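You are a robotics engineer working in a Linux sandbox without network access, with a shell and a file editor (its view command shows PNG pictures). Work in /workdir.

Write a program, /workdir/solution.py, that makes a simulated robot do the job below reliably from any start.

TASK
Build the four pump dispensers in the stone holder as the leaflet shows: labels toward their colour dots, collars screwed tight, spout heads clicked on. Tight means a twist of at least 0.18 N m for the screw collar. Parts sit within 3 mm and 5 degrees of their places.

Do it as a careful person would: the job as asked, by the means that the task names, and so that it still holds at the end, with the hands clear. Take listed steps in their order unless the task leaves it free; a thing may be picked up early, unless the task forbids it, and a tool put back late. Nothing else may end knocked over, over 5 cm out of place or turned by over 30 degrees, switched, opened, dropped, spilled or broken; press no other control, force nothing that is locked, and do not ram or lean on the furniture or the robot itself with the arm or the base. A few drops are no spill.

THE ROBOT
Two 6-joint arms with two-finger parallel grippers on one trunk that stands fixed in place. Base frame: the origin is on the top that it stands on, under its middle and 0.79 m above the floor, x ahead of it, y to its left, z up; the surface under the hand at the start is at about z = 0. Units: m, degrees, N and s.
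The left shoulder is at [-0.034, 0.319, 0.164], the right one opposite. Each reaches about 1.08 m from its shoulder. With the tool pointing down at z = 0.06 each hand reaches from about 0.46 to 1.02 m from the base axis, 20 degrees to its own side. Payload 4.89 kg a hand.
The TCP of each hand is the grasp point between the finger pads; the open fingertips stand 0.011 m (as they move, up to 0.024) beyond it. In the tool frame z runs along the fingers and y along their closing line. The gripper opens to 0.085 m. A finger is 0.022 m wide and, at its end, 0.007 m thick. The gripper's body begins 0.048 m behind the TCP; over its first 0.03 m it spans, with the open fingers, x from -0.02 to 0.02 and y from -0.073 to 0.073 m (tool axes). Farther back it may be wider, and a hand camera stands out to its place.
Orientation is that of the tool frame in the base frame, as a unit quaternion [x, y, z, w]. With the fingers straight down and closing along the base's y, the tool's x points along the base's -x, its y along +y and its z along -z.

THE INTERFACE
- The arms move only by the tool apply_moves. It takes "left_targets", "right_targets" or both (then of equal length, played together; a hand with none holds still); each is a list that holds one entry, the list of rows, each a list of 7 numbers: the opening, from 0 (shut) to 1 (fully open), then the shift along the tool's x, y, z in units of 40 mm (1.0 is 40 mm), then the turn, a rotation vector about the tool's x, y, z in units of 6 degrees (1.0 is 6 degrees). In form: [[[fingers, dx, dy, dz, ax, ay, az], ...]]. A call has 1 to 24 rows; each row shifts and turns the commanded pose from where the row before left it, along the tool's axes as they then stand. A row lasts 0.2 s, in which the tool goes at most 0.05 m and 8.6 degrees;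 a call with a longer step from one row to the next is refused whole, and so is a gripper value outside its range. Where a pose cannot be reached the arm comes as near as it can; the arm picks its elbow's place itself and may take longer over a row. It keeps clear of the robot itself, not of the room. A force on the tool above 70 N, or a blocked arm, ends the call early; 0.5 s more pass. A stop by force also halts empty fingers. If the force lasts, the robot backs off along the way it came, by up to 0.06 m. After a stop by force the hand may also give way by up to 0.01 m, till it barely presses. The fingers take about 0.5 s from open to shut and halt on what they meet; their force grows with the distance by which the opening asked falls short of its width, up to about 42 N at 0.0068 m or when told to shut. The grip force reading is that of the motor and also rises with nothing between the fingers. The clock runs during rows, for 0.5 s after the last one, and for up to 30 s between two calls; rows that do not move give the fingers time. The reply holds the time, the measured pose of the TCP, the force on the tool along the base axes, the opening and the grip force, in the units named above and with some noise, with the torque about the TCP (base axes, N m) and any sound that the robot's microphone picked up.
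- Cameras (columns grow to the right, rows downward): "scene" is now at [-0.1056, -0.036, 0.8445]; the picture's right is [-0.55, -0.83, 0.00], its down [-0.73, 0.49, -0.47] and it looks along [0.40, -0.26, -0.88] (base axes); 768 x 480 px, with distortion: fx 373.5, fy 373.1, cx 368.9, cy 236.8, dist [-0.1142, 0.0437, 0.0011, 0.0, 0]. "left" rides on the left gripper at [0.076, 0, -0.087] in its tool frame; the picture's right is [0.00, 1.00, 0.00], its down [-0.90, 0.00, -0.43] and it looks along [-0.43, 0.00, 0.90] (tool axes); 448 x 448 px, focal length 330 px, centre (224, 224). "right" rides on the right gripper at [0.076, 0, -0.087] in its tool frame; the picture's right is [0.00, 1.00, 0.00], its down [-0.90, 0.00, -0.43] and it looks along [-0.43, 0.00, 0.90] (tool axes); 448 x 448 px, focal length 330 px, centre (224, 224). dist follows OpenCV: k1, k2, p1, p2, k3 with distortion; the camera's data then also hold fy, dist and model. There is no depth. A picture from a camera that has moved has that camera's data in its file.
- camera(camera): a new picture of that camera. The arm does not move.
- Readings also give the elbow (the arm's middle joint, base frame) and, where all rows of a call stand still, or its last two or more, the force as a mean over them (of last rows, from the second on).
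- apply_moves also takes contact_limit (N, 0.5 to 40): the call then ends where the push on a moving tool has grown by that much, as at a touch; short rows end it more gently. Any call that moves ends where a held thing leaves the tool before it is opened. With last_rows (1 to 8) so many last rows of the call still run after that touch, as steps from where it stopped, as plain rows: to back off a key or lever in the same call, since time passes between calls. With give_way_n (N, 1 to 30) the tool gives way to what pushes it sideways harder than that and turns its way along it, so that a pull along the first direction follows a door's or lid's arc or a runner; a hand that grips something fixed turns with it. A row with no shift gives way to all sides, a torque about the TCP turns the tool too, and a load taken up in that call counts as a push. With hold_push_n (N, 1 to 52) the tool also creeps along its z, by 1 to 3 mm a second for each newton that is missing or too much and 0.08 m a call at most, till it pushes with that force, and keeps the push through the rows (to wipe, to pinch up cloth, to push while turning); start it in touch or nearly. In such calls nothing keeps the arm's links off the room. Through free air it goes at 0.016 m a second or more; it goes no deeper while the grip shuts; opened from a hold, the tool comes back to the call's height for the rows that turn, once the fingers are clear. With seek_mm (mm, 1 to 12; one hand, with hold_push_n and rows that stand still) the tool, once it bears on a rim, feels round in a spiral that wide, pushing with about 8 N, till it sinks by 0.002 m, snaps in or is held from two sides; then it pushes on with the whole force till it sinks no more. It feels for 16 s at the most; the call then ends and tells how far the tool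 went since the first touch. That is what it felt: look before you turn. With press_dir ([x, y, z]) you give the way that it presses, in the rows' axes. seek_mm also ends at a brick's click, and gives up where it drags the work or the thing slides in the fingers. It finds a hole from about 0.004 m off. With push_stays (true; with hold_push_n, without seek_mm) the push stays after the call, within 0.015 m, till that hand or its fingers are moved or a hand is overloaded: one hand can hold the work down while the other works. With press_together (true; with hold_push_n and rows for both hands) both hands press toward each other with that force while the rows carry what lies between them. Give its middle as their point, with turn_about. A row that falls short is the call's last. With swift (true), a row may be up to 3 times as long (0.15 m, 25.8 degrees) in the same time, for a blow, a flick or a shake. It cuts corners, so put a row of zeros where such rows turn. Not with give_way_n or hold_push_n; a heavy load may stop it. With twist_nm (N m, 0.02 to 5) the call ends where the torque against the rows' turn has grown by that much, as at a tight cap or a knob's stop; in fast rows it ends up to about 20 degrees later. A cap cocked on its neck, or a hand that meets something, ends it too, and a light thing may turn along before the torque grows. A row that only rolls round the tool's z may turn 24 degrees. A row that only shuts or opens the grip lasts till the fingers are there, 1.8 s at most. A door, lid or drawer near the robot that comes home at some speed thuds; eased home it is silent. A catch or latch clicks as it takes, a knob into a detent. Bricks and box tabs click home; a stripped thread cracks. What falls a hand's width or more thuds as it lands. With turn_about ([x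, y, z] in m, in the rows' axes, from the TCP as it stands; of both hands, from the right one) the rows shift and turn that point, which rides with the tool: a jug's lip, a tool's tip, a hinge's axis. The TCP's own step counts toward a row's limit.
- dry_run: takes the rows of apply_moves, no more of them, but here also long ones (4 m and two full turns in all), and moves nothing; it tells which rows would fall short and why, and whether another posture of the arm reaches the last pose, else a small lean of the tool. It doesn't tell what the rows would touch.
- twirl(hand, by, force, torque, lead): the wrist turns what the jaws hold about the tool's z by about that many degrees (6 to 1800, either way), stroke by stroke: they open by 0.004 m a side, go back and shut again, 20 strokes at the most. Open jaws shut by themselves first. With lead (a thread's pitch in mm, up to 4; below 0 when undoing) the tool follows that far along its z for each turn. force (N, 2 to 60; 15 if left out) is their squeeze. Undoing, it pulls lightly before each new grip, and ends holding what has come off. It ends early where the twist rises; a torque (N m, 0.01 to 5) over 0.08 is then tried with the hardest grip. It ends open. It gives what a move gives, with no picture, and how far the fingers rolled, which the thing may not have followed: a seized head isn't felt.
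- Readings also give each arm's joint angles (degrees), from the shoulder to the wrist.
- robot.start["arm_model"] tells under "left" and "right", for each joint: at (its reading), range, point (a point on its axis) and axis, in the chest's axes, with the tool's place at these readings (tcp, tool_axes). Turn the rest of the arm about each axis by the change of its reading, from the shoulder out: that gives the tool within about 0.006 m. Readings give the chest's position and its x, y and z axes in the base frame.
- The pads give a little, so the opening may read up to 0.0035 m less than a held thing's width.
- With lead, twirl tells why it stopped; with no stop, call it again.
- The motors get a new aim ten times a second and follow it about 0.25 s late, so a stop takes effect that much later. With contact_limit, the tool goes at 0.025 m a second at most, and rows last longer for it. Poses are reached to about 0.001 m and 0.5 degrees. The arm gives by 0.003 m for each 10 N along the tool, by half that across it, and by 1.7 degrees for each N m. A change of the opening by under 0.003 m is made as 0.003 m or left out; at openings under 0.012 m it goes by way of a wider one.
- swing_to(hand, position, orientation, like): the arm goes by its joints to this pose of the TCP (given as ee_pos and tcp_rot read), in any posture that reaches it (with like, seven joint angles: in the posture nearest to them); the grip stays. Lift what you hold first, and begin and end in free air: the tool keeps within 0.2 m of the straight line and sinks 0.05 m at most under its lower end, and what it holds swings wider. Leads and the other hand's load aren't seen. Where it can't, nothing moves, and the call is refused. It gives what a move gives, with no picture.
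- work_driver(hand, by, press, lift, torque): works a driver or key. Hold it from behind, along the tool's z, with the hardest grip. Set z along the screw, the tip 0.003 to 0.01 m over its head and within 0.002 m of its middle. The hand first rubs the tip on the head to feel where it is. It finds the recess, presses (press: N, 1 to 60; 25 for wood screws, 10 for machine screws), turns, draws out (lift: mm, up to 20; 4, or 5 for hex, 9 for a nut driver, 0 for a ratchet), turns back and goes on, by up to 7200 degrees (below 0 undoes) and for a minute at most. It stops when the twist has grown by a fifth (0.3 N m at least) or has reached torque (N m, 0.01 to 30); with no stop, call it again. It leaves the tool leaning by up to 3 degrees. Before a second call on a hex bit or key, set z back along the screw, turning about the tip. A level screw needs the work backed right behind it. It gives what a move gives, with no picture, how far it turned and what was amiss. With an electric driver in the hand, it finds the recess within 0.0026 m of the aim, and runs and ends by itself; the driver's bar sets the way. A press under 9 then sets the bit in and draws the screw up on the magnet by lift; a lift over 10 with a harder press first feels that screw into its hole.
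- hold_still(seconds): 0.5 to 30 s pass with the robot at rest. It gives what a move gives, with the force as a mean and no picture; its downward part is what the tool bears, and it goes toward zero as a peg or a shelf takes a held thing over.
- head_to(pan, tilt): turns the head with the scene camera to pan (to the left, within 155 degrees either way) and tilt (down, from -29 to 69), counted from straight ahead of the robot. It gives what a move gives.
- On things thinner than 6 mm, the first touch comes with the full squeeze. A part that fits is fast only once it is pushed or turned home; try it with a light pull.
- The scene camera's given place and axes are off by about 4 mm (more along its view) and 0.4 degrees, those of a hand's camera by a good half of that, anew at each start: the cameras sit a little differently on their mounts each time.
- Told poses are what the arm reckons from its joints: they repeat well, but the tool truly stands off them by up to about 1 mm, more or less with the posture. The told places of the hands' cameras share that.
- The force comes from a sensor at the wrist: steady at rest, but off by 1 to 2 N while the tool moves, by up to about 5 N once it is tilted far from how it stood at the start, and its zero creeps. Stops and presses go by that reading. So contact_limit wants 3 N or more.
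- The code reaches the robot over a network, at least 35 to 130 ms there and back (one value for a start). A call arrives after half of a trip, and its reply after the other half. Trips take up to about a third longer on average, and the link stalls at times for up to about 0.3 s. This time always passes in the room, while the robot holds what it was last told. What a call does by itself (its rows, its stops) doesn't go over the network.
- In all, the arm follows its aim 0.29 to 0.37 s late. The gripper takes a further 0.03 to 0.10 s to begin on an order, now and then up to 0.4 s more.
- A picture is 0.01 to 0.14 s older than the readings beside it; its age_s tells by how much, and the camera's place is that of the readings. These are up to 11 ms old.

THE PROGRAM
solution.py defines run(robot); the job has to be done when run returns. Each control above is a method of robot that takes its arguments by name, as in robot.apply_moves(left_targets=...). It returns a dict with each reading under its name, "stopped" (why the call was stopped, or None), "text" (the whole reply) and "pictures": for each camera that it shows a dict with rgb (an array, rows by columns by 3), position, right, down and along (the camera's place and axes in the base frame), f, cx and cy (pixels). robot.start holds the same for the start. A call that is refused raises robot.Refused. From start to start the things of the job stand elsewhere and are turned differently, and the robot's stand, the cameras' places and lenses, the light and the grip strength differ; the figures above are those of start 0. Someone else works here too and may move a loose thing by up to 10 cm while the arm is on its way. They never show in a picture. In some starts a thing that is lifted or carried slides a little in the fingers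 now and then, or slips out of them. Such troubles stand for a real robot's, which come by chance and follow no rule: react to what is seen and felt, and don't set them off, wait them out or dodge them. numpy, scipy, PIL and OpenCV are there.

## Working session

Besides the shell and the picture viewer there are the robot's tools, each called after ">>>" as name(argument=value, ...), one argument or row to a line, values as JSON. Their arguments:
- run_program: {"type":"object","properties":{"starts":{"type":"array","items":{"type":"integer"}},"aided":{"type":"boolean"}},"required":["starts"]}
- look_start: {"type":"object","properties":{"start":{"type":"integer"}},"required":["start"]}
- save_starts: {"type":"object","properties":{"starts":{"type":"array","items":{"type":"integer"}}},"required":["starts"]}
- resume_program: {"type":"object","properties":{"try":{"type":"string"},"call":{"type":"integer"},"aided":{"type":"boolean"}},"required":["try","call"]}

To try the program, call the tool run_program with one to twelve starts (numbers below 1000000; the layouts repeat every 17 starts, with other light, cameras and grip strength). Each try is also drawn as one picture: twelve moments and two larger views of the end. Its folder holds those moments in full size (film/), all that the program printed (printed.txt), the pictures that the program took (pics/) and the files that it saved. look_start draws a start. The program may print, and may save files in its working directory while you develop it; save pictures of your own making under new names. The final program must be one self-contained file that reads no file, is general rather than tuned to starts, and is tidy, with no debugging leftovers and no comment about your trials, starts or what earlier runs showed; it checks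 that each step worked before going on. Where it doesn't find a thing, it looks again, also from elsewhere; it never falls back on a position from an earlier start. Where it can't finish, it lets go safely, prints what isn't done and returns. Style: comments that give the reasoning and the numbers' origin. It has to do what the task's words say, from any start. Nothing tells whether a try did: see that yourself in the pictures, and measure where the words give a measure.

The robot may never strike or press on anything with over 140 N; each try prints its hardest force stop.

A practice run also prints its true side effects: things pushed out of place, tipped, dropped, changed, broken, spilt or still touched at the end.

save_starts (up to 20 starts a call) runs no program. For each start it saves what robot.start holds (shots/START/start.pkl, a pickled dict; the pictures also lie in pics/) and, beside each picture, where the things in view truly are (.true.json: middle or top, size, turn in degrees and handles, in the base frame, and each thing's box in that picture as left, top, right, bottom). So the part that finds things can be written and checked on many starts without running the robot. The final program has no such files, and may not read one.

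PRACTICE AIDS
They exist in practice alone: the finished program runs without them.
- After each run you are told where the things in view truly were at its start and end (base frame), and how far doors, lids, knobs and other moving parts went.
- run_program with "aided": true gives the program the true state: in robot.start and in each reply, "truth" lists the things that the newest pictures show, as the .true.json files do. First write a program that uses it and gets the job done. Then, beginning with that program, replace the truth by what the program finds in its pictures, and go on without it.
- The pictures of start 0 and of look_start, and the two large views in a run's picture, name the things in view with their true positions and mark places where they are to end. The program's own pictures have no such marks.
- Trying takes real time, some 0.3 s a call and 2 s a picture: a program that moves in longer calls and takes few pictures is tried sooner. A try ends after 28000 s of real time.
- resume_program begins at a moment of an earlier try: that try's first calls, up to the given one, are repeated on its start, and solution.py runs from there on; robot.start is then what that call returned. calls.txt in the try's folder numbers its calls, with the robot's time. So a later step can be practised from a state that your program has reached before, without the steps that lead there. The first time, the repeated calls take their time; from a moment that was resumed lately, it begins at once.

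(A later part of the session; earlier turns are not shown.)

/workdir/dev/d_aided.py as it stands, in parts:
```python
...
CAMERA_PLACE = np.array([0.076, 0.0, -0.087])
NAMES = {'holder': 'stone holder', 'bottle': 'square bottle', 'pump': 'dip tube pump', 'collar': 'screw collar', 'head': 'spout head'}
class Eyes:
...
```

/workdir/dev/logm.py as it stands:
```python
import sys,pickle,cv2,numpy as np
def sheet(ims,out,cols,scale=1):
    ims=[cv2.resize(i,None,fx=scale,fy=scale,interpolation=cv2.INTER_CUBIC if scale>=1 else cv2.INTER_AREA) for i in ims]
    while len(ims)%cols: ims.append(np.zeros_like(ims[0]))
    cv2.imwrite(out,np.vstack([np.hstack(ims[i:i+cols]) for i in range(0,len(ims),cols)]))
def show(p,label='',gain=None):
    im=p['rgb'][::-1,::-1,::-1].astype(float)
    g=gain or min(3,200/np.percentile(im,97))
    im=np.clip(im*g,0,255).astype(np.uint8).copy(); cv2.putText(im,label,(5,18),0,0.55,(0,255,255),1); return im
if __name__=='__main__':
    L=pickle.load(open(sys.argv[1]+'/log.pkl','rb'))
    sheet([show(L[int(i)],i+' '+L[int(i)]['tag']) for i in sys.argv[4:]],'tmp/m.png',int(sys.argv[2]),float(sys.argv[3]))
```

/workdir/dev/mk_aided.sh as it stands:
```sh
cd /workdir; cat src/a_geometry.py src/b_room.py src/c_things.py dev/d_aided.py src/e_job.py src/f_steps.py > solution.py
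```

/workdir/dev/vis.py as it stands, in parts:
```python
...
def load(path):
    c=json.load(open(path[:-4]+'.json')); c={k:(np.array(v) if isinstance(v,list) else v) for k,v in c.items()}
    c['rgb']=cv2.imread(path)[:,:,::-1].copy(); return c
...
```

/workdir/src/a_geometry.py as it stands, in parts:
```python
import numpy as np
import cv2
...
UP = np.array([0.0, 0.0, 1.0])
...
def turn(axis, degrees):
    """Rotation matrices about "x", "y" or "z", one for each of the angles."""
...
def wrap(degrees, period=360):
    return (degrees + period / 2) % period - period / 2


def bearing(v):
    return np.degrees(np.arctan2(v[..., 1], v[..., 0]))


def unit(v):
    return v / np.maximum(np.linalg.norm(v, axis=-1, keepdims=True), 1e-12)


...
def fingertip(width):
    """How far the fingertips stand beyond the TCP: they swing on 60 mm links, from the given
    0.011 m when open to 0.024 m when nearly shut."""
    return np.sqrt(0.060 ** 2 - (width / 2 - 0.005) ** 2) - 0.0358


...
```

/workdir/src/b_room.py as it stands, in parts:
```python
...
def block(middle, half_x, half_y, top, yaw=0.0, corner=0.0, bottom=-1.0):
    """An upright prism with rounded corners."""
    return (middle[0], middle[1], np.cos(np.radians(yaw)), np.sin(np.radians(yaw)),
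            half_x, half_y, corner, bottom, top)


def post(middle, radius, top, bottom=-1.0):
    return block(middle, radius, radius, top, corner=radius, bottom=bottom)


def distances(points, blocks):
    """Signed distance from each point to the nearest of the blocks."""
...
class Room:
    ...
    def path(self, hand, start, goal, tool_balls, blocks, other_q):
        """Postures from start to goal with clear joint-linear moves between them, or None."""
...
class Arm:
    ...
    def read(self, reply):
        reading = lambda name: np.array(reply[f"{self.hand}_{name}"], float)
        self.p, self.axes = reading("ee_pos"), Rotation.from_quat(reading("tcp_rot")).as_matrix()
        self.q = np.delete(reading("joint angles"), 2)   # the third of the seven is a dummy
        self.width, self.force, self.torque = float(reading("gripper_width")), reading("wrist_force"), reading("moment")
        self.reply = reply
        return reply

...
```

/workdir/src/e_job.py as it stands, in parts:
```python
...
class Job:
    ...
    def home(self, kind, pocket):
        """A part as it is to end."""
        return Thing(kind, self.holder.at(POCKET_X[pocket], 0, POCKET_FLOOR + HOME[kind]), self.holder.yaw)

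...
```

View /workdir/tmp/m.png

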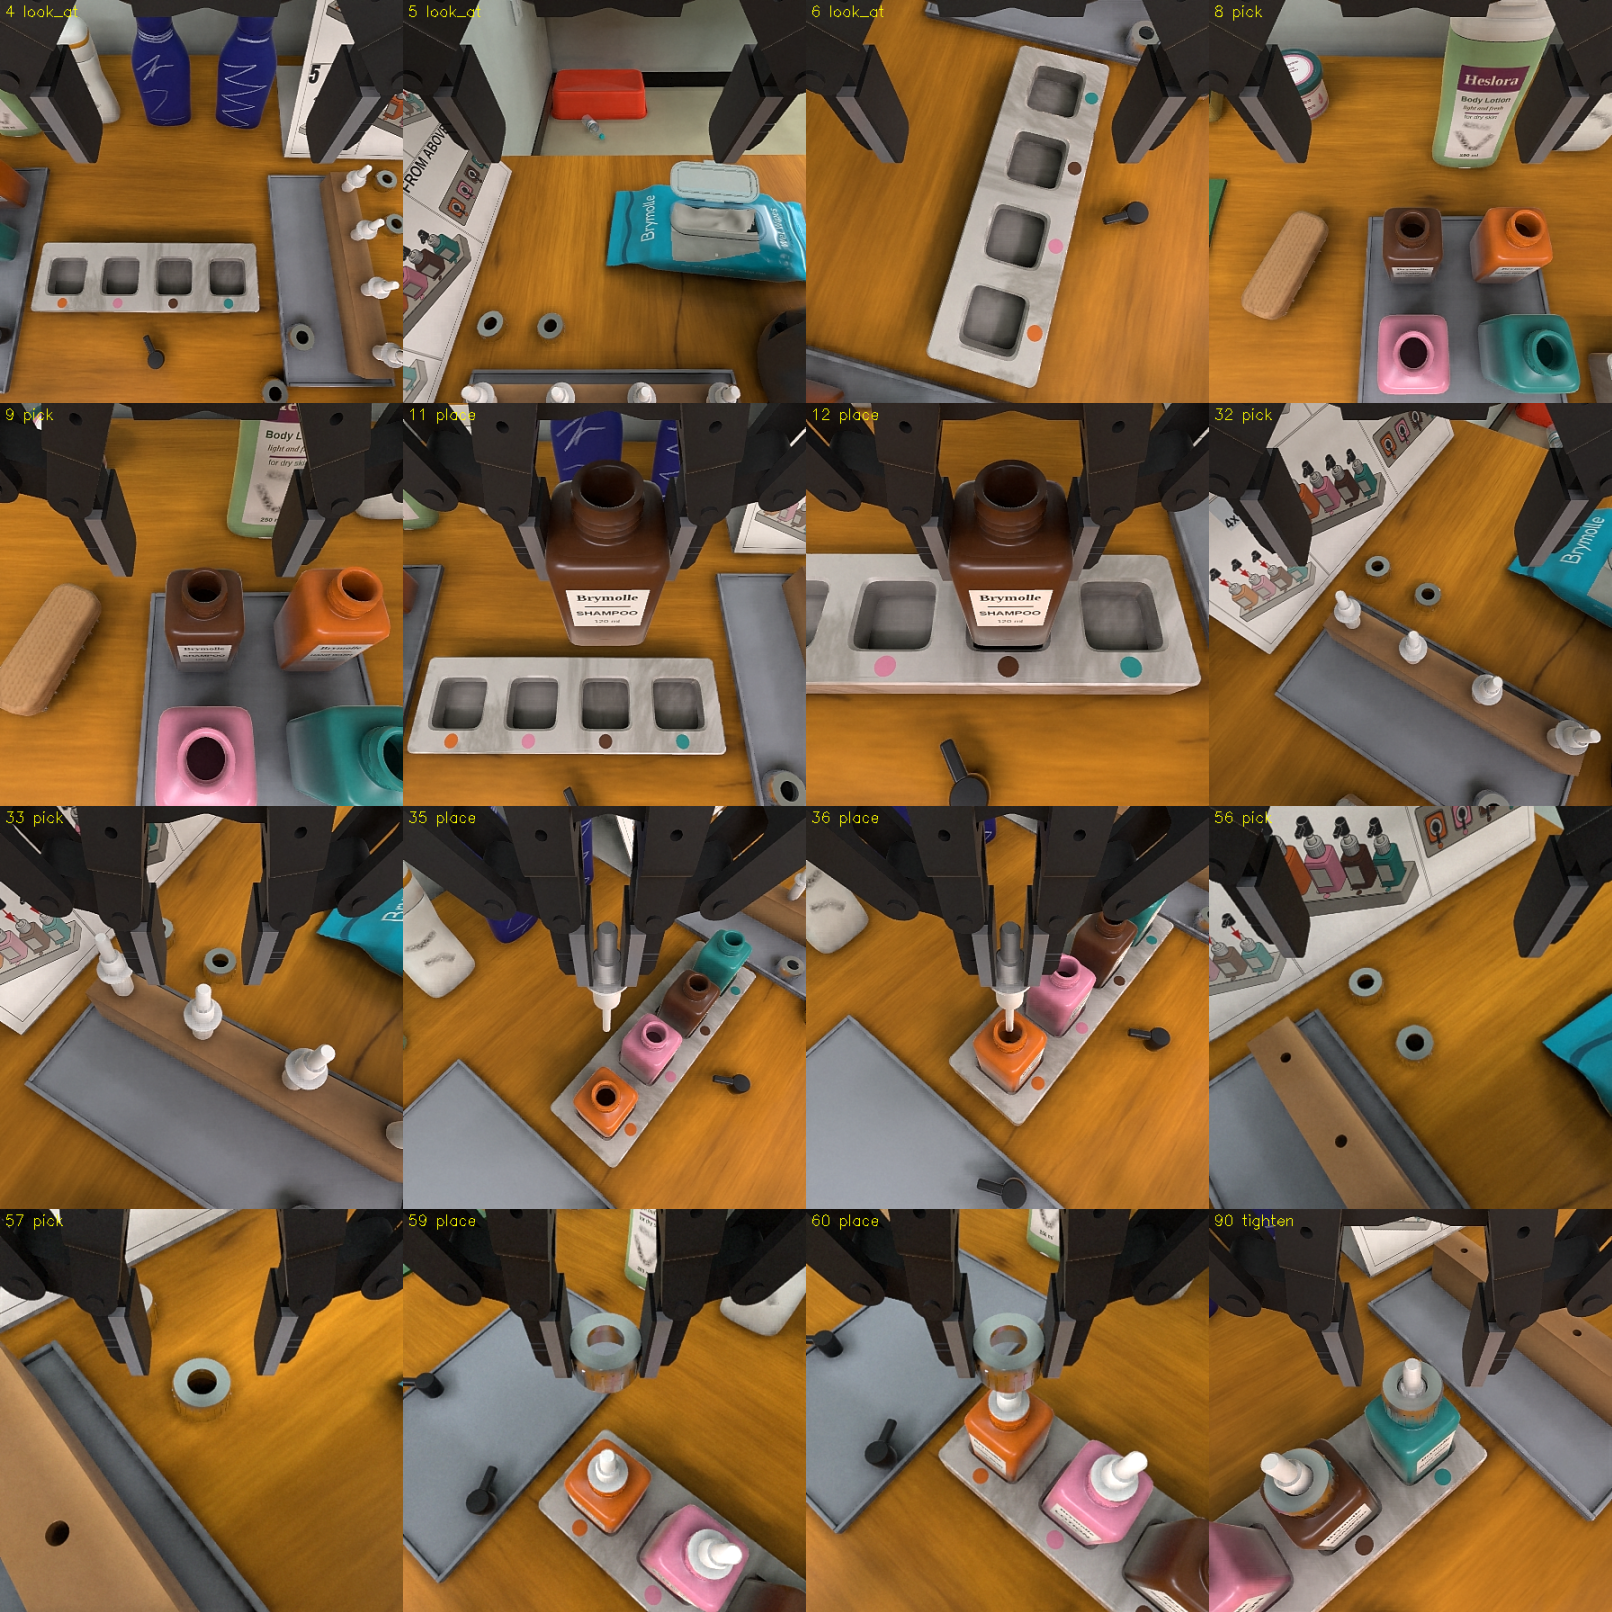

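```bash
cd /workdir; python3 -c "
import pickle,numpy as np
np.set_printoptions(precision=2,suppress=True,linewidth=200)
for r in ('016_start0','018_start3','018_start13'):
  L=pickle.load(open('runs/%s/log.pkl'%r,'rb'))
  for h in ('left','right'):
    D=np.array([np.array(p['position'])-p['tcp']-p['axes']@[0.076,0,-0.087] for p in L if p['hand']==h])*1e3
    A=np.array([p['axes'] for p in L if p['hand']==h]); T=np.einsum('nji,nj->ni',A,D)
    C=np.array([p['axes'].T@np.array([p['right'],p['down'],p['along']]).T for p in L if p['hand']==h])
    print(r,h,'base',D.mean(0),D.std(0),'tool',T.mean(0),T.std(0), np.round(C.mean(0)[:,2]*1000,1), C.std(0).max()*57)
print(L[5]['position'],L[5]['along'],L[5]['f'],L[5]['cx'],L[5]['tcp'])
"
```

```text
016_start0 left base [0.55 0.35 0.23] [0.22 0.28 0.16] tool [-0.26  0.32 -0.23] [0.51 0.35 0.16] [-430.     0.3  902.8] 0.08619145708683158
016_start0 right base [0.57 0.35 0.74] [0.23 0.25 0.2 ] tool [-0.29  0.31 -0.82] [0.39 0.31 0.24] [-430.4    1.4  902.6] 0.07593162353931322
018_start3 left base [0.64 0.22 0.25] [0.2  0.25 0.2 ] tool [-0.39  0.44 -0.25] [0.37 0.27 0.2 ] [-429.2    0.4  903.2] 0.08501401239798154
018_start3 right base [0.72 0.37 0.74] [0.22 0.26 0.17] tool [-0.58  0.31 -0.79] [0.35 0.33 0.23] [-429.4    1.   903.1] 0.07887802255510207
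018_start13 left base [ 0.09 -0.91  0.37] [0.28 0.24 0.2 ] tool [-0.75 -0.09 -0.36] [0.34 0.55 0.2 ] [-430.3    0.2  902.7] 0.06238890868745415
018_start13 right base [ 0.39 -0.66  0.83] [0.2  0.25 0.21] tool [-0.18 -0.59 -0.82] [0.48 0.29 0.24] [-431.    -0.3  902.4] 0.06516419246875102
[ 0.3  -0.35  0.37] [-0.   -0.66 -0.75] 329.8 224.0 [ 0.3  -0.45  0.3 ]
```

```bash
cd /workdir; python3 -c "
import pickle,numpy as np
np.set_printoptions(precision=2,suppress=True,linewidth=200)
for r in ('016_start0','018_start3','018_start13'):
  L=pickle.load(open('runs/%s/log.pkl'%r,'rb'))
  for h in ('left','right'):
    P=[p for p in L if p['hand']==h]
    D=np.array([np.array(p['position'])-p['tcp']-p['axes']@[0.076,0,-0.087] for p in P])*1e3
    A=np.concatenate([np.hstack([np.eye(3),p['axes'][:,:2]]) for p in P])
    s=np.linalg.lstsq(A,D.ravel(),rcond=None)[0]; print(r,h,s,(D.ravel()-A@s).reshape(-1,3).std(0))
print(list(L[5]['position']),list(L[5]['along']),list(L[5]['tcp']))
for p in L[8:40]: print(p['hand'],p['tag'],p['tcp'],(np.array(p['position'])-p['tcp']-p['axes']@[0.076,0,-0.087])*1e3,p['age_s'])
"
```

```text
016_start0 left [ 0.46  0.44  0.23 -0.26  0.01] [0.17 0.21 0.16]
016_start0 right [ 0.4   0.41  0.81 -0.26 -0.03] [0.22 0.18 0.2 ]
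018_start3 left [ 0.47  0.35  0.25 -0.29  0.01] [0.16 0.2  0.2 ]
018_start3 right [ 0.56  0.45  0.75 -0.19 -0.08] [0.2  0.24 0.17]
018_start13 left [ 0.07 -0.73  0.36 -0.31 -0.04] [0.18 0.21 0.2 ]
018_start13 right [ 0.21 -0.74  0.87 -0.22  0.07] [0.19 0.24 0.2 ]
[np.float64(0.2999), np.float64(-0.3504), np.float64(0.3656)] [np.float64(-0.0044), np.float64(-0.6646), np.float64(-0.7472)] [np.float64(0.2994), np.float64(-0.4465), np.float64(0.3023)]
left pick [0.42 0.11 0.2 ] [ 0.15 -1.22  0.4 ] 0.07
left pick [0.42 0.11 0.14] [ 0.08 -0.8   0.35] 0.088
left pick [0.42 0.11 0.08] [ 0.25 -1.02  0.61] 0.082
left place [ 0.29 -0.23  0.23] [ 0.17 -0.55  0.28] 0.091
left place [ 0.27 -0.2   0.12] [ 0.64 -0.93  0.59] 0.071
left place [ 0.27 -0.2   0.25] [ 0.17 -1.11 -0.03] 0.067
left pick [0.42 0.03 0.2 ] [ 0.43 -1.12  0.35] 0.091
left pick [0.42 0.03 0.14] [ 0.45 -0.9   0.81] 0.076
left pick [0.42 0.03 0.08] [ 0.5  -0.69  0.5 ] 0.089
left place [ 0.41 -0.17  0.23] [ 0.1  -0.99  0.24] 0.082
left place [ 0.4  -0.14  0.11] [ 0.38 -1.07  0.38] 0.089
left place [ 0.4  -0.14  0.22] [-0.   -0.89  0.39] 0.086
left pick [0.34 0.03 0.2 ] [-0.25 -1.2   0.3 ] 0.078
left pick [0.34 0.03 0.14] [ 0.04 -0.83  0.28] 0.087
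left pick [0.34 0.03 0.08] [ 0.23 -0.93  0.28] 0.09
left place [ 0.18 -0.25  0.23] [ 0.03 -0.38  0.  ] 0.073
left place [ 0.21 -0.23  0.11] [-0.35 -1.05  0.25] 0.074
left place [ 0.21 -0.23  0.23] [-0.14 -1.03  0.81] 0.074
left pick [0.34 0.11 0.2 ] [-0.09 -1.55  0.52] 0.074
left pick [0.34 0.11 0.14] [-0.26 -0.88  0.36] 0.072
left pick [0.34 0.11 0.08] [ 0.11 -1.1   0.2 ] 0.086
left place [ 0.3  -0.19  0.23] [-0.3  -0.65  0.23] 0.072
left place [ 0.33 -0.17  0.11] [ 0.02 -0.66  0.11] 0.1
left place [ 0.33 -0.17  0.23] [-0.07 -0.76  0.38] 0.096
right pick [ 0.4  -0.44  0.23] [ 0.52 -0.63  0.46] 0.094
right pick [ 0.4  -0.44  0.15] [ 0.59 -0.77  0.61] 0.09
right pick [ 0.4  -0.44  0.11] [ 0.18 -0.91  0.81] 0.098
right place [ 0.43 -0.13  0.26] [ 0.6  -0.88  0.9 ] 0.084
right place [ 0.39 -0.14  0.21] [ 0.42 -0.79  0.65] 0.068
right place [ 0.39 -0.14  0.26] [ 0.59 -0.72  1.15] 0.086
right pick [ 0.34 -0.44  0.23] [ 0.7  -0.7   0.96] 0.07
right pick [ 0.34 -0.44  0.15] [ 0.32 -0.78  0.91] 0.079
```

```bash
cd /workdir; cat > tmp/z.py <<'E'
import sys; sys.path.insert(0,'dev')
from logm import *
L=pickle.load(open('runs/018_start3/log.pkl','rb'))
def crop(i,x0,y0,w,g=None):
    im=show(L[i],'',g); return cv2.resize(im[y0:y0+w,x0:x0+w],(500,500),interpolation=cv2.INTER_CUBIC)
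sheet([crop(6,0,20,170,2.2),crop(11,130,50,240),crop(35,150,110,150),crop(59,160,100,130),crop(57,160,140,110),crop(33,160,170,130),crop(98,155,110,140,3),crop(96,155,140,140,3),crop(98,155,230,150)],'tmp/m.png',3)
E
python3 tmp/z.py
```

```text
(no output)
```

View /workdir/tmp/m.png

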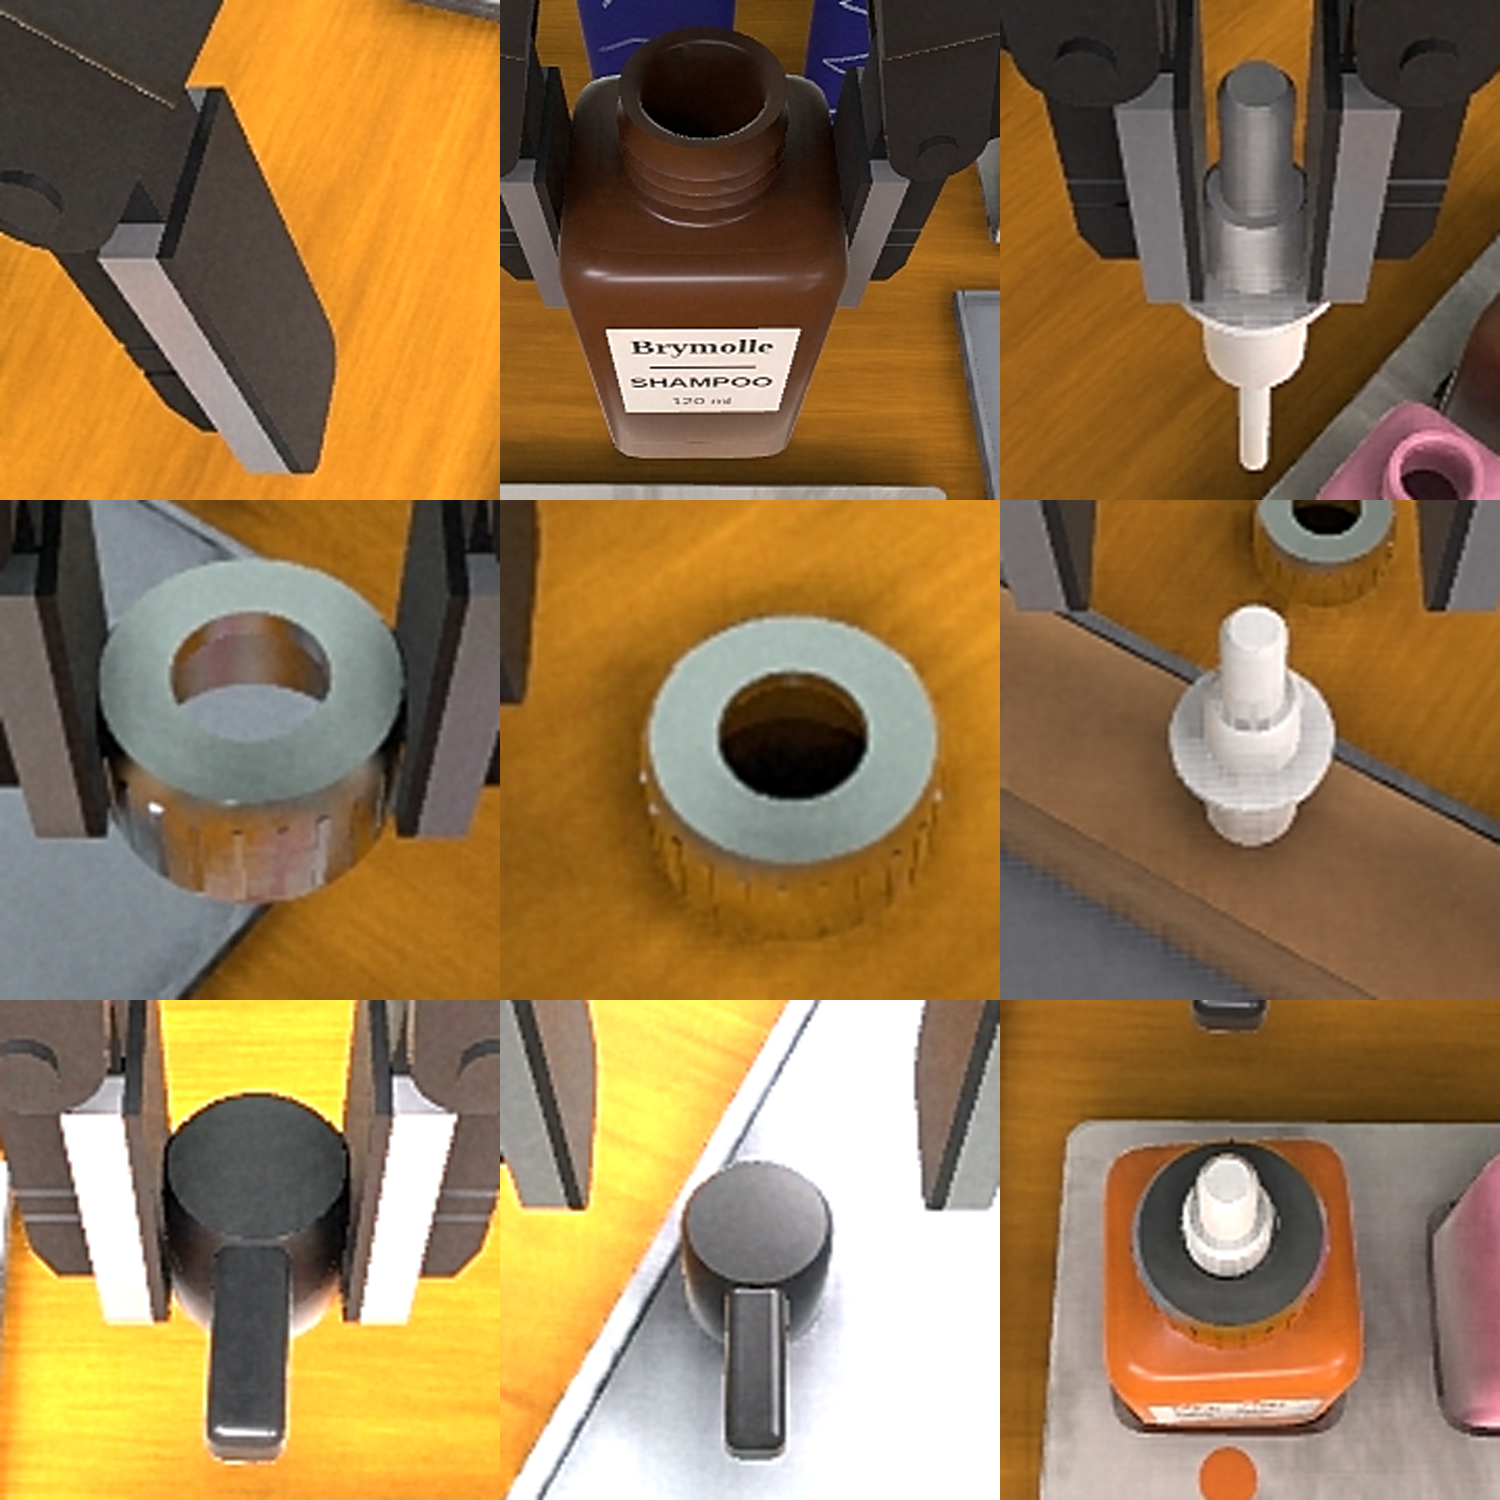

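```bash
cd /workdir; cp -r src src_v1; cat > src/c_things.py <<'E'


# ---------------------------------------------------------------------------------------------
# The parts of the set, as measured in close pictures (m). Each has its origin in the middle of
# its foot, z up, and its front (dots, label, spout) toward its own -y.
# ---------------------------------------------------------------------------------------------
POCKET_X = (-0.102, -0.034, 0.034, 0.102)
POCKET_FLOOR, HOLDER_TOP, DOT_Y = 0.010, 0.032, -0.034
HEIGHT = {"holder": HOLDER_TOP, "bottle": 0.093, "pump": 0.102, "collar": 0.017, "head": 0.020}
# Height of a part's foot over the bottle's foot when it is home.
HOME = {"bottle": 0.0, "pump": 0.023, "collar": 0.081, "head": 0.1125}
STEPS = ("bottle", "pump", "collar", "head")   # the leaflet's order
TRAY = 0.006                                   # height of a tray's floor
AXIS = (0, 0)


def ring(radius, z, middle=AXIS):
    """A circle on a level face: a hole's rim or a dot."""
    return post(middle, radius, z, z), "t"


# Each shape is a list of blocks, with those of their edges that show in a picture:
# t for the top rim, b for the bottom rim, s for the outline of the sides.
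SHAPES = {
    "holder": [(block(AXIS, 0.140, 0.043, HOLDER_TOP, 0, 0.005, 0), "t")]
              + [(block((x, 0), 0.0243, 0.0243, HOLDER_TOP, 0, 0.008, HOLDER_TOP), "t") for x in POCKET_X]
              + [ring(0.006, HOLDER_TOP, (x, DOT_Y)) for x in POCKET_X],
    "bottle": [(block(AXIS, 0.022, 0.022, 0.075, 0, 0.006, 0), "tbs"),
               (post(AXIS, 0.011, 0.093, 0.078), "t"), ring(0.00875, 0.093)],
    "pump": [(post(AXIS, 0.002, 0.034, 0), "bs"), (post(AXIS, 0.0045, 0.046, 0.034), ""),
             (post(AXIS, 0.00725, 0.069, 0.046), "bs"), (post(AXIS, 0.0115, 0.0715, 0.069), "tb"),
             (post(AXIS, 0.00675, 0.084, 0.0715), "ts"), (post(AXIS, 0.004, 0.102, 0.084), "ts")],
    "collar": [(post(AXIS, 0.0148, 0.017, 0), "tbs"), ring(0.0075, 0.017), ring(0.012, 0)],
    "head": [(post(AXIS, 0.010, 0.020, 0), "tbs"), ring(0.0045, 0),
             (block((0, -0.019), 0.0045, 0.011, 0.019, 0, 0.001, 0.012), "tbs")]}
LABEL = block((0, -0.022), 0.015, 0.0001, 0.067, 0, 0, 0.033), "tbs"
# Balls (x, y, z, radius) that cover a part that is carried or lies on its side.
BALLS = {"bottle": [(x, y, z, 0.019) for x in (-0.008, 0.008) for y in (-0.008, 0.008) for z in (0.019, 0.05)],
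         "pump": [(0, 0, z, r) for z, r in ((0.003, 0.003), (0.014, 0.005), (0.028, 0.006), (0.045, 0.009), (0.065, 0.012))],
         "collar": [(0, 0, 0.015, 0.017)],
         "head": [(0, 0, 0.012, 0.012), (0, -0.022, 0.014, 0.009)]}


def hand_shape(width):
    """What the hand's camera sees of the fingers, in the tool's frame."""
    tip, half, shape = fingertip(width), width / 2, []
    for side in (-1, 1):
        shape += [(block((0, side * (half + 0.0037)), 0.011, 0.0037, tip, 0, 0, tip - 0.0375), ""),
                  (block((0, side * (half + 0.0125)), 0.009, 0.007, tip - 0.008, 0, 0, tip - 0.040), ""),
                  (block((0, side * (half + 0.030)), 0.020, 0.027, tip - 0.033, 0, 0, -0.080), "")]
    return shape


class Thing:
    def __init__(self, kind, p, yaw=0.0, axes=None):
        self.kind, self.p = kind, np.array(p, float)
        self.axes = turn("z", yaw) if axes is None else axes
        self.colour = None              # of a bottle, as its place in the row of dots
        self.faced = kind != "bottle"   # whether we know which side is its front
        self.shape = SHAPES.get(kind)
        self.score = 0.0                # the share of its edges that the pictures showed

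    @property
    def yaw(self):
        return bearing(self.axes[:, 0])

    @property
    def upright(self):
        return self.axes[2, 2] > 0.9

    @property
    def middle(self):
        return self.at(0, 0, HEIGHT[self.kind] / 2)

    def at(self, x, y, z):
        return self.p + self.axes @ (x, y, z)

    def moved(self, p, axes):
        """A copy of this thing in another pose."""
        other = copy.copy(self)
        other.p, other.axes = np.array(p, float), axes
        return other

    def carried_by(self, p, axes):
        """From a tool's frame to the room."""
        return self.moved(p + axes @ self.p, axes @ self.axes)

    def seen_from(self, p, axes):
        """From the room to a tool's frame."""
        return self.moved(axes.T @ (self.p - p), axes.T @ self.axes)

    def depth(self, points):
        """How deep these points lie inside it; below 0 outside."""
        return -distances((points - self.p) @ self.axes, [b for b, _ in self.shape if b[8] > b[7]])

    def blocks(self):
        """The room that it takes."""
        if not self.upright:
            balls = [(self.at(x, y, z), r) for x, y, z, r in BALLS[self.kind]]
            return [post(p, r, p[2] + r) for p, r in balls]
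        return [block(self.at(x, y, 0), half_x, half_y, self.p[2] + top, self.yaw, corner, self.p[2] + bottom)
                for (x, y, _, _, half_x, half_y, corner, bottom, top), _ in self.shape if top > bottom]
E
sed -i 's/^import numpy as np$/import copy\nimport functools\n\nimport numpy as np/' src/a_geometry.py
cat > src/d_eyes.py <<'E'


# ---------------------------------------------------------------------------------------------
# Seeing. A part is found and measured by laying the edges of its shape over those of pictures.
# ---------------------------------------------------------------------------------------------
CAMERA_PLACE = np.array([0.076, 0.0, -0.087])                              # as given, tool frame
CAMERA_AXES = turn("y", -25.5) @ np.array([[0, -1, 0], [1, 0, 0], [0, 0, 1.0]])   # right, down, along
CLEAR_EDGE = 0.06   # change of brightness per pixel, as a share of it, that counts as a full edge
SIGHT = np.append([0.0015, 0.003, 0.005, 0.008], np.arange(0.012, 0.16, 0.005))   # steps along a ray


@functools.lru_cache(None)
def outline(solid):
    """Points around a block, a millimetre apart or 120 in all, and the outward directions."""
    x, y, _, _, half_x, half_y, corner, _, _ = solid
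    angle = np.radians(np.add.outer([0, 90, 180, 270], np.linspace(0, 90, 10)).ravel())
    centres = np.repeat([[1, 1], [-1, 1], [-1, -1], [1, -1]], 10, 0) * [half_x - corner, half_y - corner]
    loop = centres + corner * np.column_stack([np.cos(angle), np.sin(angle)]) + [x, y]
    loop, angle = np.vstack([loop, loop[:1]]), np.append(angle, 2 * np.pi)
    length = np.append(0, np.cumsum(np.linalg.norm(np.diff(loop, axis=0), axis=1)))
    count = min(int(length[-1] / 0.001) + 1, 120)
    marks = (np.arange(count) + 0.5) * length[-1] / count
    angle, zero = np.interp(marks, length, angle), 0 * marks
    return (np.column_stack([np.interp(marks, length, c) for c in loop.T] + [zero]),
            np.column_stack([np.cos(angle), np.sin(angle), zero]), loop)


def shape_edges(shape, eye):
    """Points on the edges of a shape as seen from the eye, and the edges' directions."""
    points, directions, which = [], [], []
    for k, (solid, shown) in enumerate(shape):
        around, outward, loop = outline(solid)
        bottom, top = solid[7:]
        for z in [top] * ("t" in shown) + [bottom] * ("b" in shown):
            points.append(around + z * UP)
            directions.append(np.cross(UP, outward))
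            which += ['%d%s' % (k, 't' if z == top else 'b')] * len(around)
        facing = ((eye - around) * outward).sum(1) > 0
        if "s" in shown and facing.any():
            off = wrap(bearing(loop - eye[:2]) - bearing(solid[:2] - eye[:2]))
            heights = np.arange(bottom + 0.001, top - 0.0005, 0.001)
            for x, y in loop[[off.argmin(), off.argmax()]]:
                points.append([x, y, 0] + np.outer(heights, UP))
                directions.append(np.tile(UP, (len(heights), 1)))
                which += ['%ds' % k] * len(heights)
    return np.vstack(points), np.vstack(directions), np.array(which)


class Picture:
    def __init__(self, data, p, axes, hand):
        """The camera stands at p; hand lists the fingers and their load, which hide things."""
        self.rgb, self.f, self.centre = data["rgb"].astype(np.float32), data["f"], np.array([data["cx"], data["cy"]])
        self.p, self.axes, self.hand = p, axes, hand
        self.size = len(self.rgb)
        smooth = cv2.GaussianBlur(self.rgb, (0, 0), 0.7)
        self.slopes = [cv2.Scharr(smooth, -1, *d, scale=1 / 32) for d in ((1, 0), (0, 1))]
        # Edges are judged against the brightness around them; the added share keeps grain out.
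        self.level = cv2.GaussianBlur(self.rgb.mean(-1), (0, 0), 3) + 0.25 * np.median(self.rgb.mean(-1)) + 4
        self.maps = {}

    def project(self, points):
        v = (points - self.p) @ self.axes
        return self.centre - 0.5 + self.f * v[..., :2] / np.maximum(v[..., 2:], 0.01)

    def sample(self, image, pixels, smooth=cv2.INTER_LINEAR):
        flat = pixels.reshape(len(pixels), -1, 2).astype(np.float32)
        values = cv2.remap(image, flat, None, smooth, borderMode=cv2.BORDER_REPLICATE)
        return values.reshape(pixels.shape[:-1] + image.shape[2:])

    def shows(self, points, things):
        """Which of the points lie in the picture with none of the things in front of them."""
        pixels = self.project(points)
        shown = ((pixels > 4) & (pixels < self.size - 5)).all(-1)
        sight = unit(self.p - points)
        for thing in things:
            if shown.any():
                ray = points[shown, None] + SIGHT[:, None] * sight[shown, None]
                shown[shown] = thing.depth(ray).max(-1) < 0.0002
        return shown

    def edges(self, thing, others, spacing):
        """The thing's edge points in sight, about so many pixels apart, and their normals in
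        the picture."""
        points, directions, which = shape_edges(thing.shape, (self.p - thing.p) @ thing.axes)
        points, directions = thing.p + points @ thing.axes.T, directions @ thing.axes.T
        pixels = self.project(points)
        steps = np.minimum(np.linalg.norm(np.diff(pixels, axis=0), axis=1), spacing)
        keep = np.diff(np.append(0, np.cumsum(steps)) // spacing, prepend=-1) > 0
        keep[keep] = self.shows(points[keep], [thing] + others)
        along = unit(self.project(points[keep] + 0.0001 * directions[keep]) - pixels[keep])
        self.which = which[keep]
        return points[keep], along[:, ::-1] * [1, -1]

    @staticmethod
    def strength(dx, dy, nx, ny):
        """How strongly the colours change along a normal, and along it only."""
        size = lambda v: np.sqrt((v * v).mean(-1))
        return size(dx * nx + dy * ny) - 0.7 * size(dx * ny - dy * nx)

    def edge_maps(self, slack):
        """For eight directions, how clear an edge there is within so many pixels."""
        if slack not in self.maps:
            angles = np.arange(8, dtype=np.float32) * np.pi / 8
            maps = np.array([self.strength(*self.slopes, np.cos(a), np.sin(a)) / self.level for a in angles])
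            maps = maximum_filter(np.clip(maps / CLEAR_EDGE, 0, 1), (1, 2 * slack + 1, 2 * slack + 1))
            self.maps[slack] = maps - 0.5 * np.roll(maps, 4, 0)   # print has edges every way
        return self.maps[slack]

    def nearest_edges(self, points, normals, reach):
        """For each point, the offset (pixels) along its normal to the best edge, and how clear it is."""
        offsets = np.arange(-reach, reach + 0.1, 0.25)
        pixels = self.project(points)
        line = pixels[:, None] + offsets[:, None] * normals[:, None]
        dx, dy = (self.sample(slope, line, cv2.INTER_CUBIC) for slope in self.slopes)
        strength = self.strength(dx, dy, normals[:, None, :1], normals[:, None, 1:])
        strength = strength / self.sample(self.level, pixels)[:, None] / CLEAR_EDGE
        before, here, after = strength[:, :-2], strength[:, 1:-1], strength[:, 2:]
        peaks = np.where((here >= before) & (here > after), np.maximum(here, 0), 0)
        best = np.arange(len(points)), (np.sqrt(peaks) * (1 - 0.6 * (offsets[1:-1] / reach) ** 2)).argmax(1)
        bend = np.maximum(2 * here[best] - before[best] - after[best], 1e-6)
        between = np.clip(0.5 * (after[best] - before[best]) / bend, -0.5, 0.5)
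        return offsets[1:-1][best[1]] + 0.25 * between, np.minimum(peaks[best], 1)


def fit(things, pictures, others, spread, frame=np.eye(3), pivot=None, reaches=(3, 2.5, 2, 1.5, 1.5)):
    """Moves the things, as one, till their edges lie on those in the pictures. spread tells how
    far off they may be: three shifts (m) and three turns (degrees) along the frame's axes."""
    spread = np.append(spread[:3], np.radians(spread[3:]))
    pivot = things[0].middle if pivot is None else pivot
    change, first = np.zeros(6), things
    for reach in reaches:
        slopes, offsets, weights, info = [], [], [], []
        for picture in pictures:
            for thing in things:
                hiding = [t for t in things if t is not thing] + others + picture.hand
                points, normals = picture.edges(thing, hiding, 2.0)
                if len(points):
                    offset, clear = picture.nearest_edges(points, normals, reach)
                    arms = points - pivot - frame @ change[:3]
                    moves = [0 * arms + a for a in frame.T] + [np.cross(a, arms) for a in frame.T]
                    shifts = picture.project(points + 1e-5 * np.array(moves)) - picture.project(points)
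                    slopes.append((shifts * normals).sum(-1).T / 1e-5)
                    offsets.append(offset)
                    weights.append(clear)
                    info.append((picture, thing.kind, picture.which, points, normals))
        if sum(map(len, offsets)) < 12:
            return None
        slopes, offsets, clear = np.vstack(slopes) * spread, np.concatenate(offsets), np.concatenate(weights)
        step, prior = np.zeros(6), change / np.maximum(spread, 1e-9)
        for _ in range(6):   # neighbouring points err alike: four of them weigh as one of 0.5 pixels
            weight = clear / (1 + ((offsets - slopes @ step) / (0.4 * reach)) ** 2) ** 2
            step = np.linalg.solve(slopes.T * weight @ slopes + np.eye(6), slopes.T @ (weight * offsets) - prior)
        change = change + step * spread
        swing = Rotation.from_rotvec(frame @ change[3:]).as_matrix()
        things = [t.moved(pivot + frame @ change[:3] + swing @ (t.p - pivot), swing @ t.axes) for t in first]
    left = offsets - slopes @ step
    things[0].score = np.mean(clear * (abs(left) < 1))
    things[0].info = info, left, clear, np.sqrt(np.diag(np.linalg.inv(slopes.T * weight @ slopes + np.eye(6)))) * spread
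    return things[0]
E
cat > dev/v.py <<'E'
import sys,pickle,glob,time; sys.path.insert(0,'/workdir/dev')
from logm import sheet
for f in ('a_geometry','b_room','c_things','d_eyes'): exec(compile(open('/workdir/src/%s.py'%f).read(),f,'exec'))
np.set_printoptions(precision=2,suppress=True,linewidth=200)
NAMES = {'stone holder':'holder','square bottle':'bottle','dip tube pump':'pump','screw collar':'collar','spout head':'head'}
def truth(d):
    out=[]
    for t in d['truth']:
        if t['name'] in NAMES and t['tilt']<8:
            k=NAMES[t['name']]; th=Thing(k,np.array(t['centre'])-HEIGHT[k]/2*UP,t['yaw'])
            if k=='head': th.p=th.at(0,0.010,0)
            out.append(th)
    return out
def mkpic(d,mount=None):
    place,cax=mount or (CAMERA_PLACE,CAMERA_AXES)
    A=np.array([d['right'],d['down'],d['along']]).T@CAMERA_AXES.T
    A=Rotation.from_matrix(A).as_matrix()
    h=Thing('hand',d['tcp'],axes=A); h.shape=hand_shape(d['width'])
    pic=Picture(d,d['tcp']+A@place,A@cax,[h]); pic.tool=(d['tcp'],A); return pic
def overlay(pic,items,centre=None,w=120,out=480,gain=None,others=[]):
    if centre is None: c=np.array([224,224]); w=448
    else: c=pic.project(centre)
    s=out/w; M=np.array([[-s,0,out/2+s*c[0]],[0,-s,out/2+s*c[1]]])
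    im=cv2.warpAffine(pic.rgb,M,(out,out),flags=cv2.INTER_CUBIC)[...,::-1]
    im=np.clip(im*(gain or min(3,220/max(np.percentile(im,97),1))),0,255).astype(np.uint8).copy()
    for th,col in items:
        P,N=pic.edges(th,[t for t in pic.hand if t.kind!=th.kind]+others,2.0)
        for q in pic.project(P)@M[:,:2].T+M[:,2]: cv2.circle(im,tuple(np.round(q*8).astype(int)),8,col,-1,cv2.LINE_AA,3)
    return im
def load(r): return pickle.load(open('/workdir/runs/%s/log.pkl'%r,'rb'))
E
cat > tmp/t1.py <<'E'
import sys; sys.path.insert(0,'dev')
from v import *
L=load('018_start3'); ims=[]
for i in (6,9,33,57,96,98):
    pic=mkpic(L[i]); T=truth(L[i]); h=copy.copy(pic.hand[0]); h.shape=[(b,'tbs') for b,_ in h.shape]
    ims.append(overlay(pic,[(t,(0,255,0)) for t in T]+[(h,(0,0,255))],out=600))
sheet(ims,'tmp/m.png',3)
E
python3 tmp/t1.py
```

```text
(no output)
```

View /workdir/tmp/m.png

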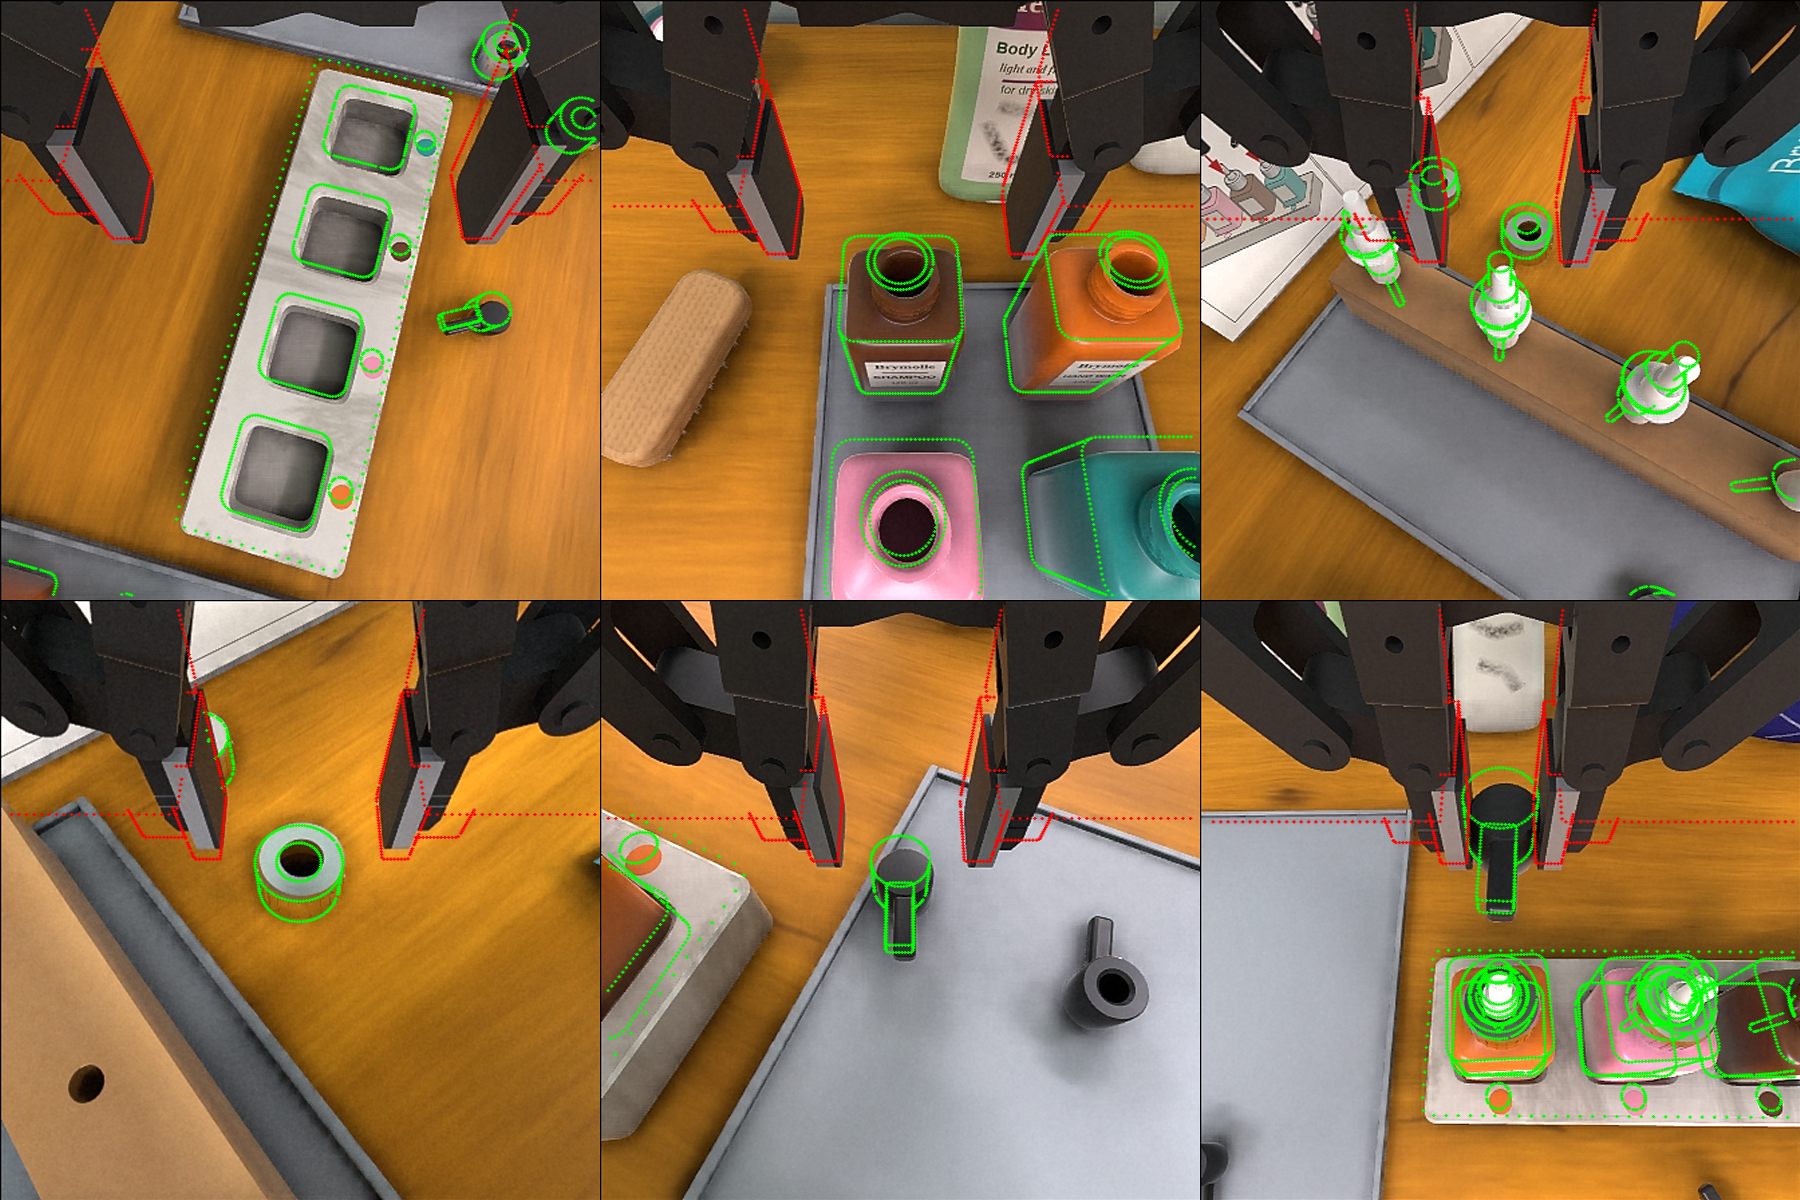

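```bash
cd /workdir; cat > dev/bundle.py <<'E'
import sys; sys.path.insert(0,'dev')
from v import *
def mount_of(m): return CAMERA_PLACE+m[:3], Rotation.from_rotvec(m[3:]).as_matrix()@CAMERA_AXES
def setmount(pic,m):
    pl,ax=mount_of(m); pic.p=pic.tool[0]+pic.tool[1]@pl; pic.axes=pic.tool[1]@ax
def bundle(run):
    L=load(run); H=[t for d in L for t in truth(d) if t.kind=='holder'][0]; H0=H
    P=[]
    known=[]
    for i,d in enumerate(L):
        T=truth(d)
        if i<2 or not any(t.kind=='holder' for t in T): continue
        pic=mkpic(d); pic.h=int(d['hand']=='right'); pic.T=[t for t in T if t.kind!='holder']; pic.i=i
        if np.linalg.norm(pic.p-H.p)<0.45 and len(pic.edges(H,pic.T+pic.hand,3)[0])>150: P.append(pic)
    x=np.zeros(15)
    hold=lambda x:H0.moved(H0.p+[x[12],x[13],0],turn('z',np.degrees(x[14]))@H0.axes)
    for reach in (12,9,6,4,3,2,1.5,1.5):
        J=[];R=[];W=[];G=[];I=[]
        H=hold(x)
        for pic in P:
            setmount(pic,x[6*pic.h:6*pic.h+6])
            pts,n=pic.edges(H,pic.T+pic.hand,3); off,w=pic.nearest_edges(pts,n,reach)
            loc=(pts-H.p)@H.axes; u0=pic.project(pts); j=np.zeros((len(pts),15))
            for k in list(range(6*pic.h,6*pic.h+6))+[12,13,14]:
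                y=x.copy(); y[k]+=1e-6; setmount(pic,y[6*pic.h:6*pic.h+6]); h=hold(y)
                j[:,k]=((pic.project(h.p+loc@h.axes.T)-u0)*n).sum(1)/1e-6
            setmount(pic,x[6*pic.h:6*pic.h+6])
            g=np.array([int(s[0]) for s in pic.which]); g=np.where(g==0,0,np.where(g<5,1,2))
            # growth of each group
            cx=np.array(POCKET_X)[abs(loc[:,:1]-np.array(POCKET_X)).argmin(1)]
            cen=np.stack([np.where(g==0,loc[:,0]*0.9,cx),np.where(g==2,DOT_Y,0),loc[:,2]],1)
            out=np.sign(((u0-pic.project(H.p+cen@H.axes.T))*n).sum(1))*pic.f/((pts-pic.p)@pic.axes[:,2])
            ex=np.stack([out*(g==k) for k in range(3)]+[((pic.project(pts+1e-6*H.axes[:,1])-u0)*n).sum(1)/1e-6*(g==2)],1)
            J.append(np.hstack([j,ex]));R.append(off);W.append(w*np.where(g==1,0.1,1));G.append(g);I.append(0*g+pic.i)
        J=np.vstack(J);R=np.concatenate(R);W=np.concatenate(W);G=np.concatenate(G);I=np.concatenate(I); s=np.zeros(19)
        for _ in range(8):
            w=W/(1+((R-J@s)/(0.5*reach))**2)**2; s=np.linalg.solve(J.T*w@J+np.eye(19)*1e2,J.T@(w*R))
        x+=s[:15]
    r=R-J@s
    print(run,len(P),'L',x[:3]*1e3,np.degrees(x[3:6]),'R',x[6:9]*1e3,np.degrees(x[9:12]),'H',x[12:14]*1e3,np.degrees(x[14]).round(2),'grow',s[15:]*1e3,'res',[np.median(abs(r[G==k])).round(2) for k in range(3)])
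    pickle.dump(x,open('tmp/mount_%s.pkl'%run,'wb'))
if __name__=='__main__':
    for r in sys.argv[1:]: bundle(r)
E
time python3 dev/bundle.py 016_start0 018_start3 018_start13
```

```text
016_start0 57 L [-1.23  0.32  1.02] [-0.05  0.08  0.11] R [ 0.09 -0.07 -1.62] [ 0.18 -0.05  0.14] H [ 0.19 -0.17] -0.29 grow [ 0.1   0.34 -0.17  0.85] res [np.float64(0.26), np.float64(0.35), np.float64(0.4)]
018_start3 55 L [-1.92  0.42 -2.19] [-0.18 -0.3  -0.16] R [1.09 1.01 1.05] [-0.13  0.04  0.05] H [-0.67  0.24] -0.02 grow [-0.1   0.27 -0.21  1.18] res [np.float64(0.25), np.float64(0.3), np.float64(0.25)]
018_start13 46 L [-1.81  0.49  1.87] [ 0.16 -0.08  0.06] R [-0.23  2.25  3.66] [-0.02 -0.2  -0.06] H [ 0.14 -0.21] -0.28 grow [-0.04  0.29 -0.22  1.08] res [np.float64(0.25), np.float64(0.38), np.float64(0.36)]
real	1m24.634s
user	1m22.028s
sys	0m5.617s
```

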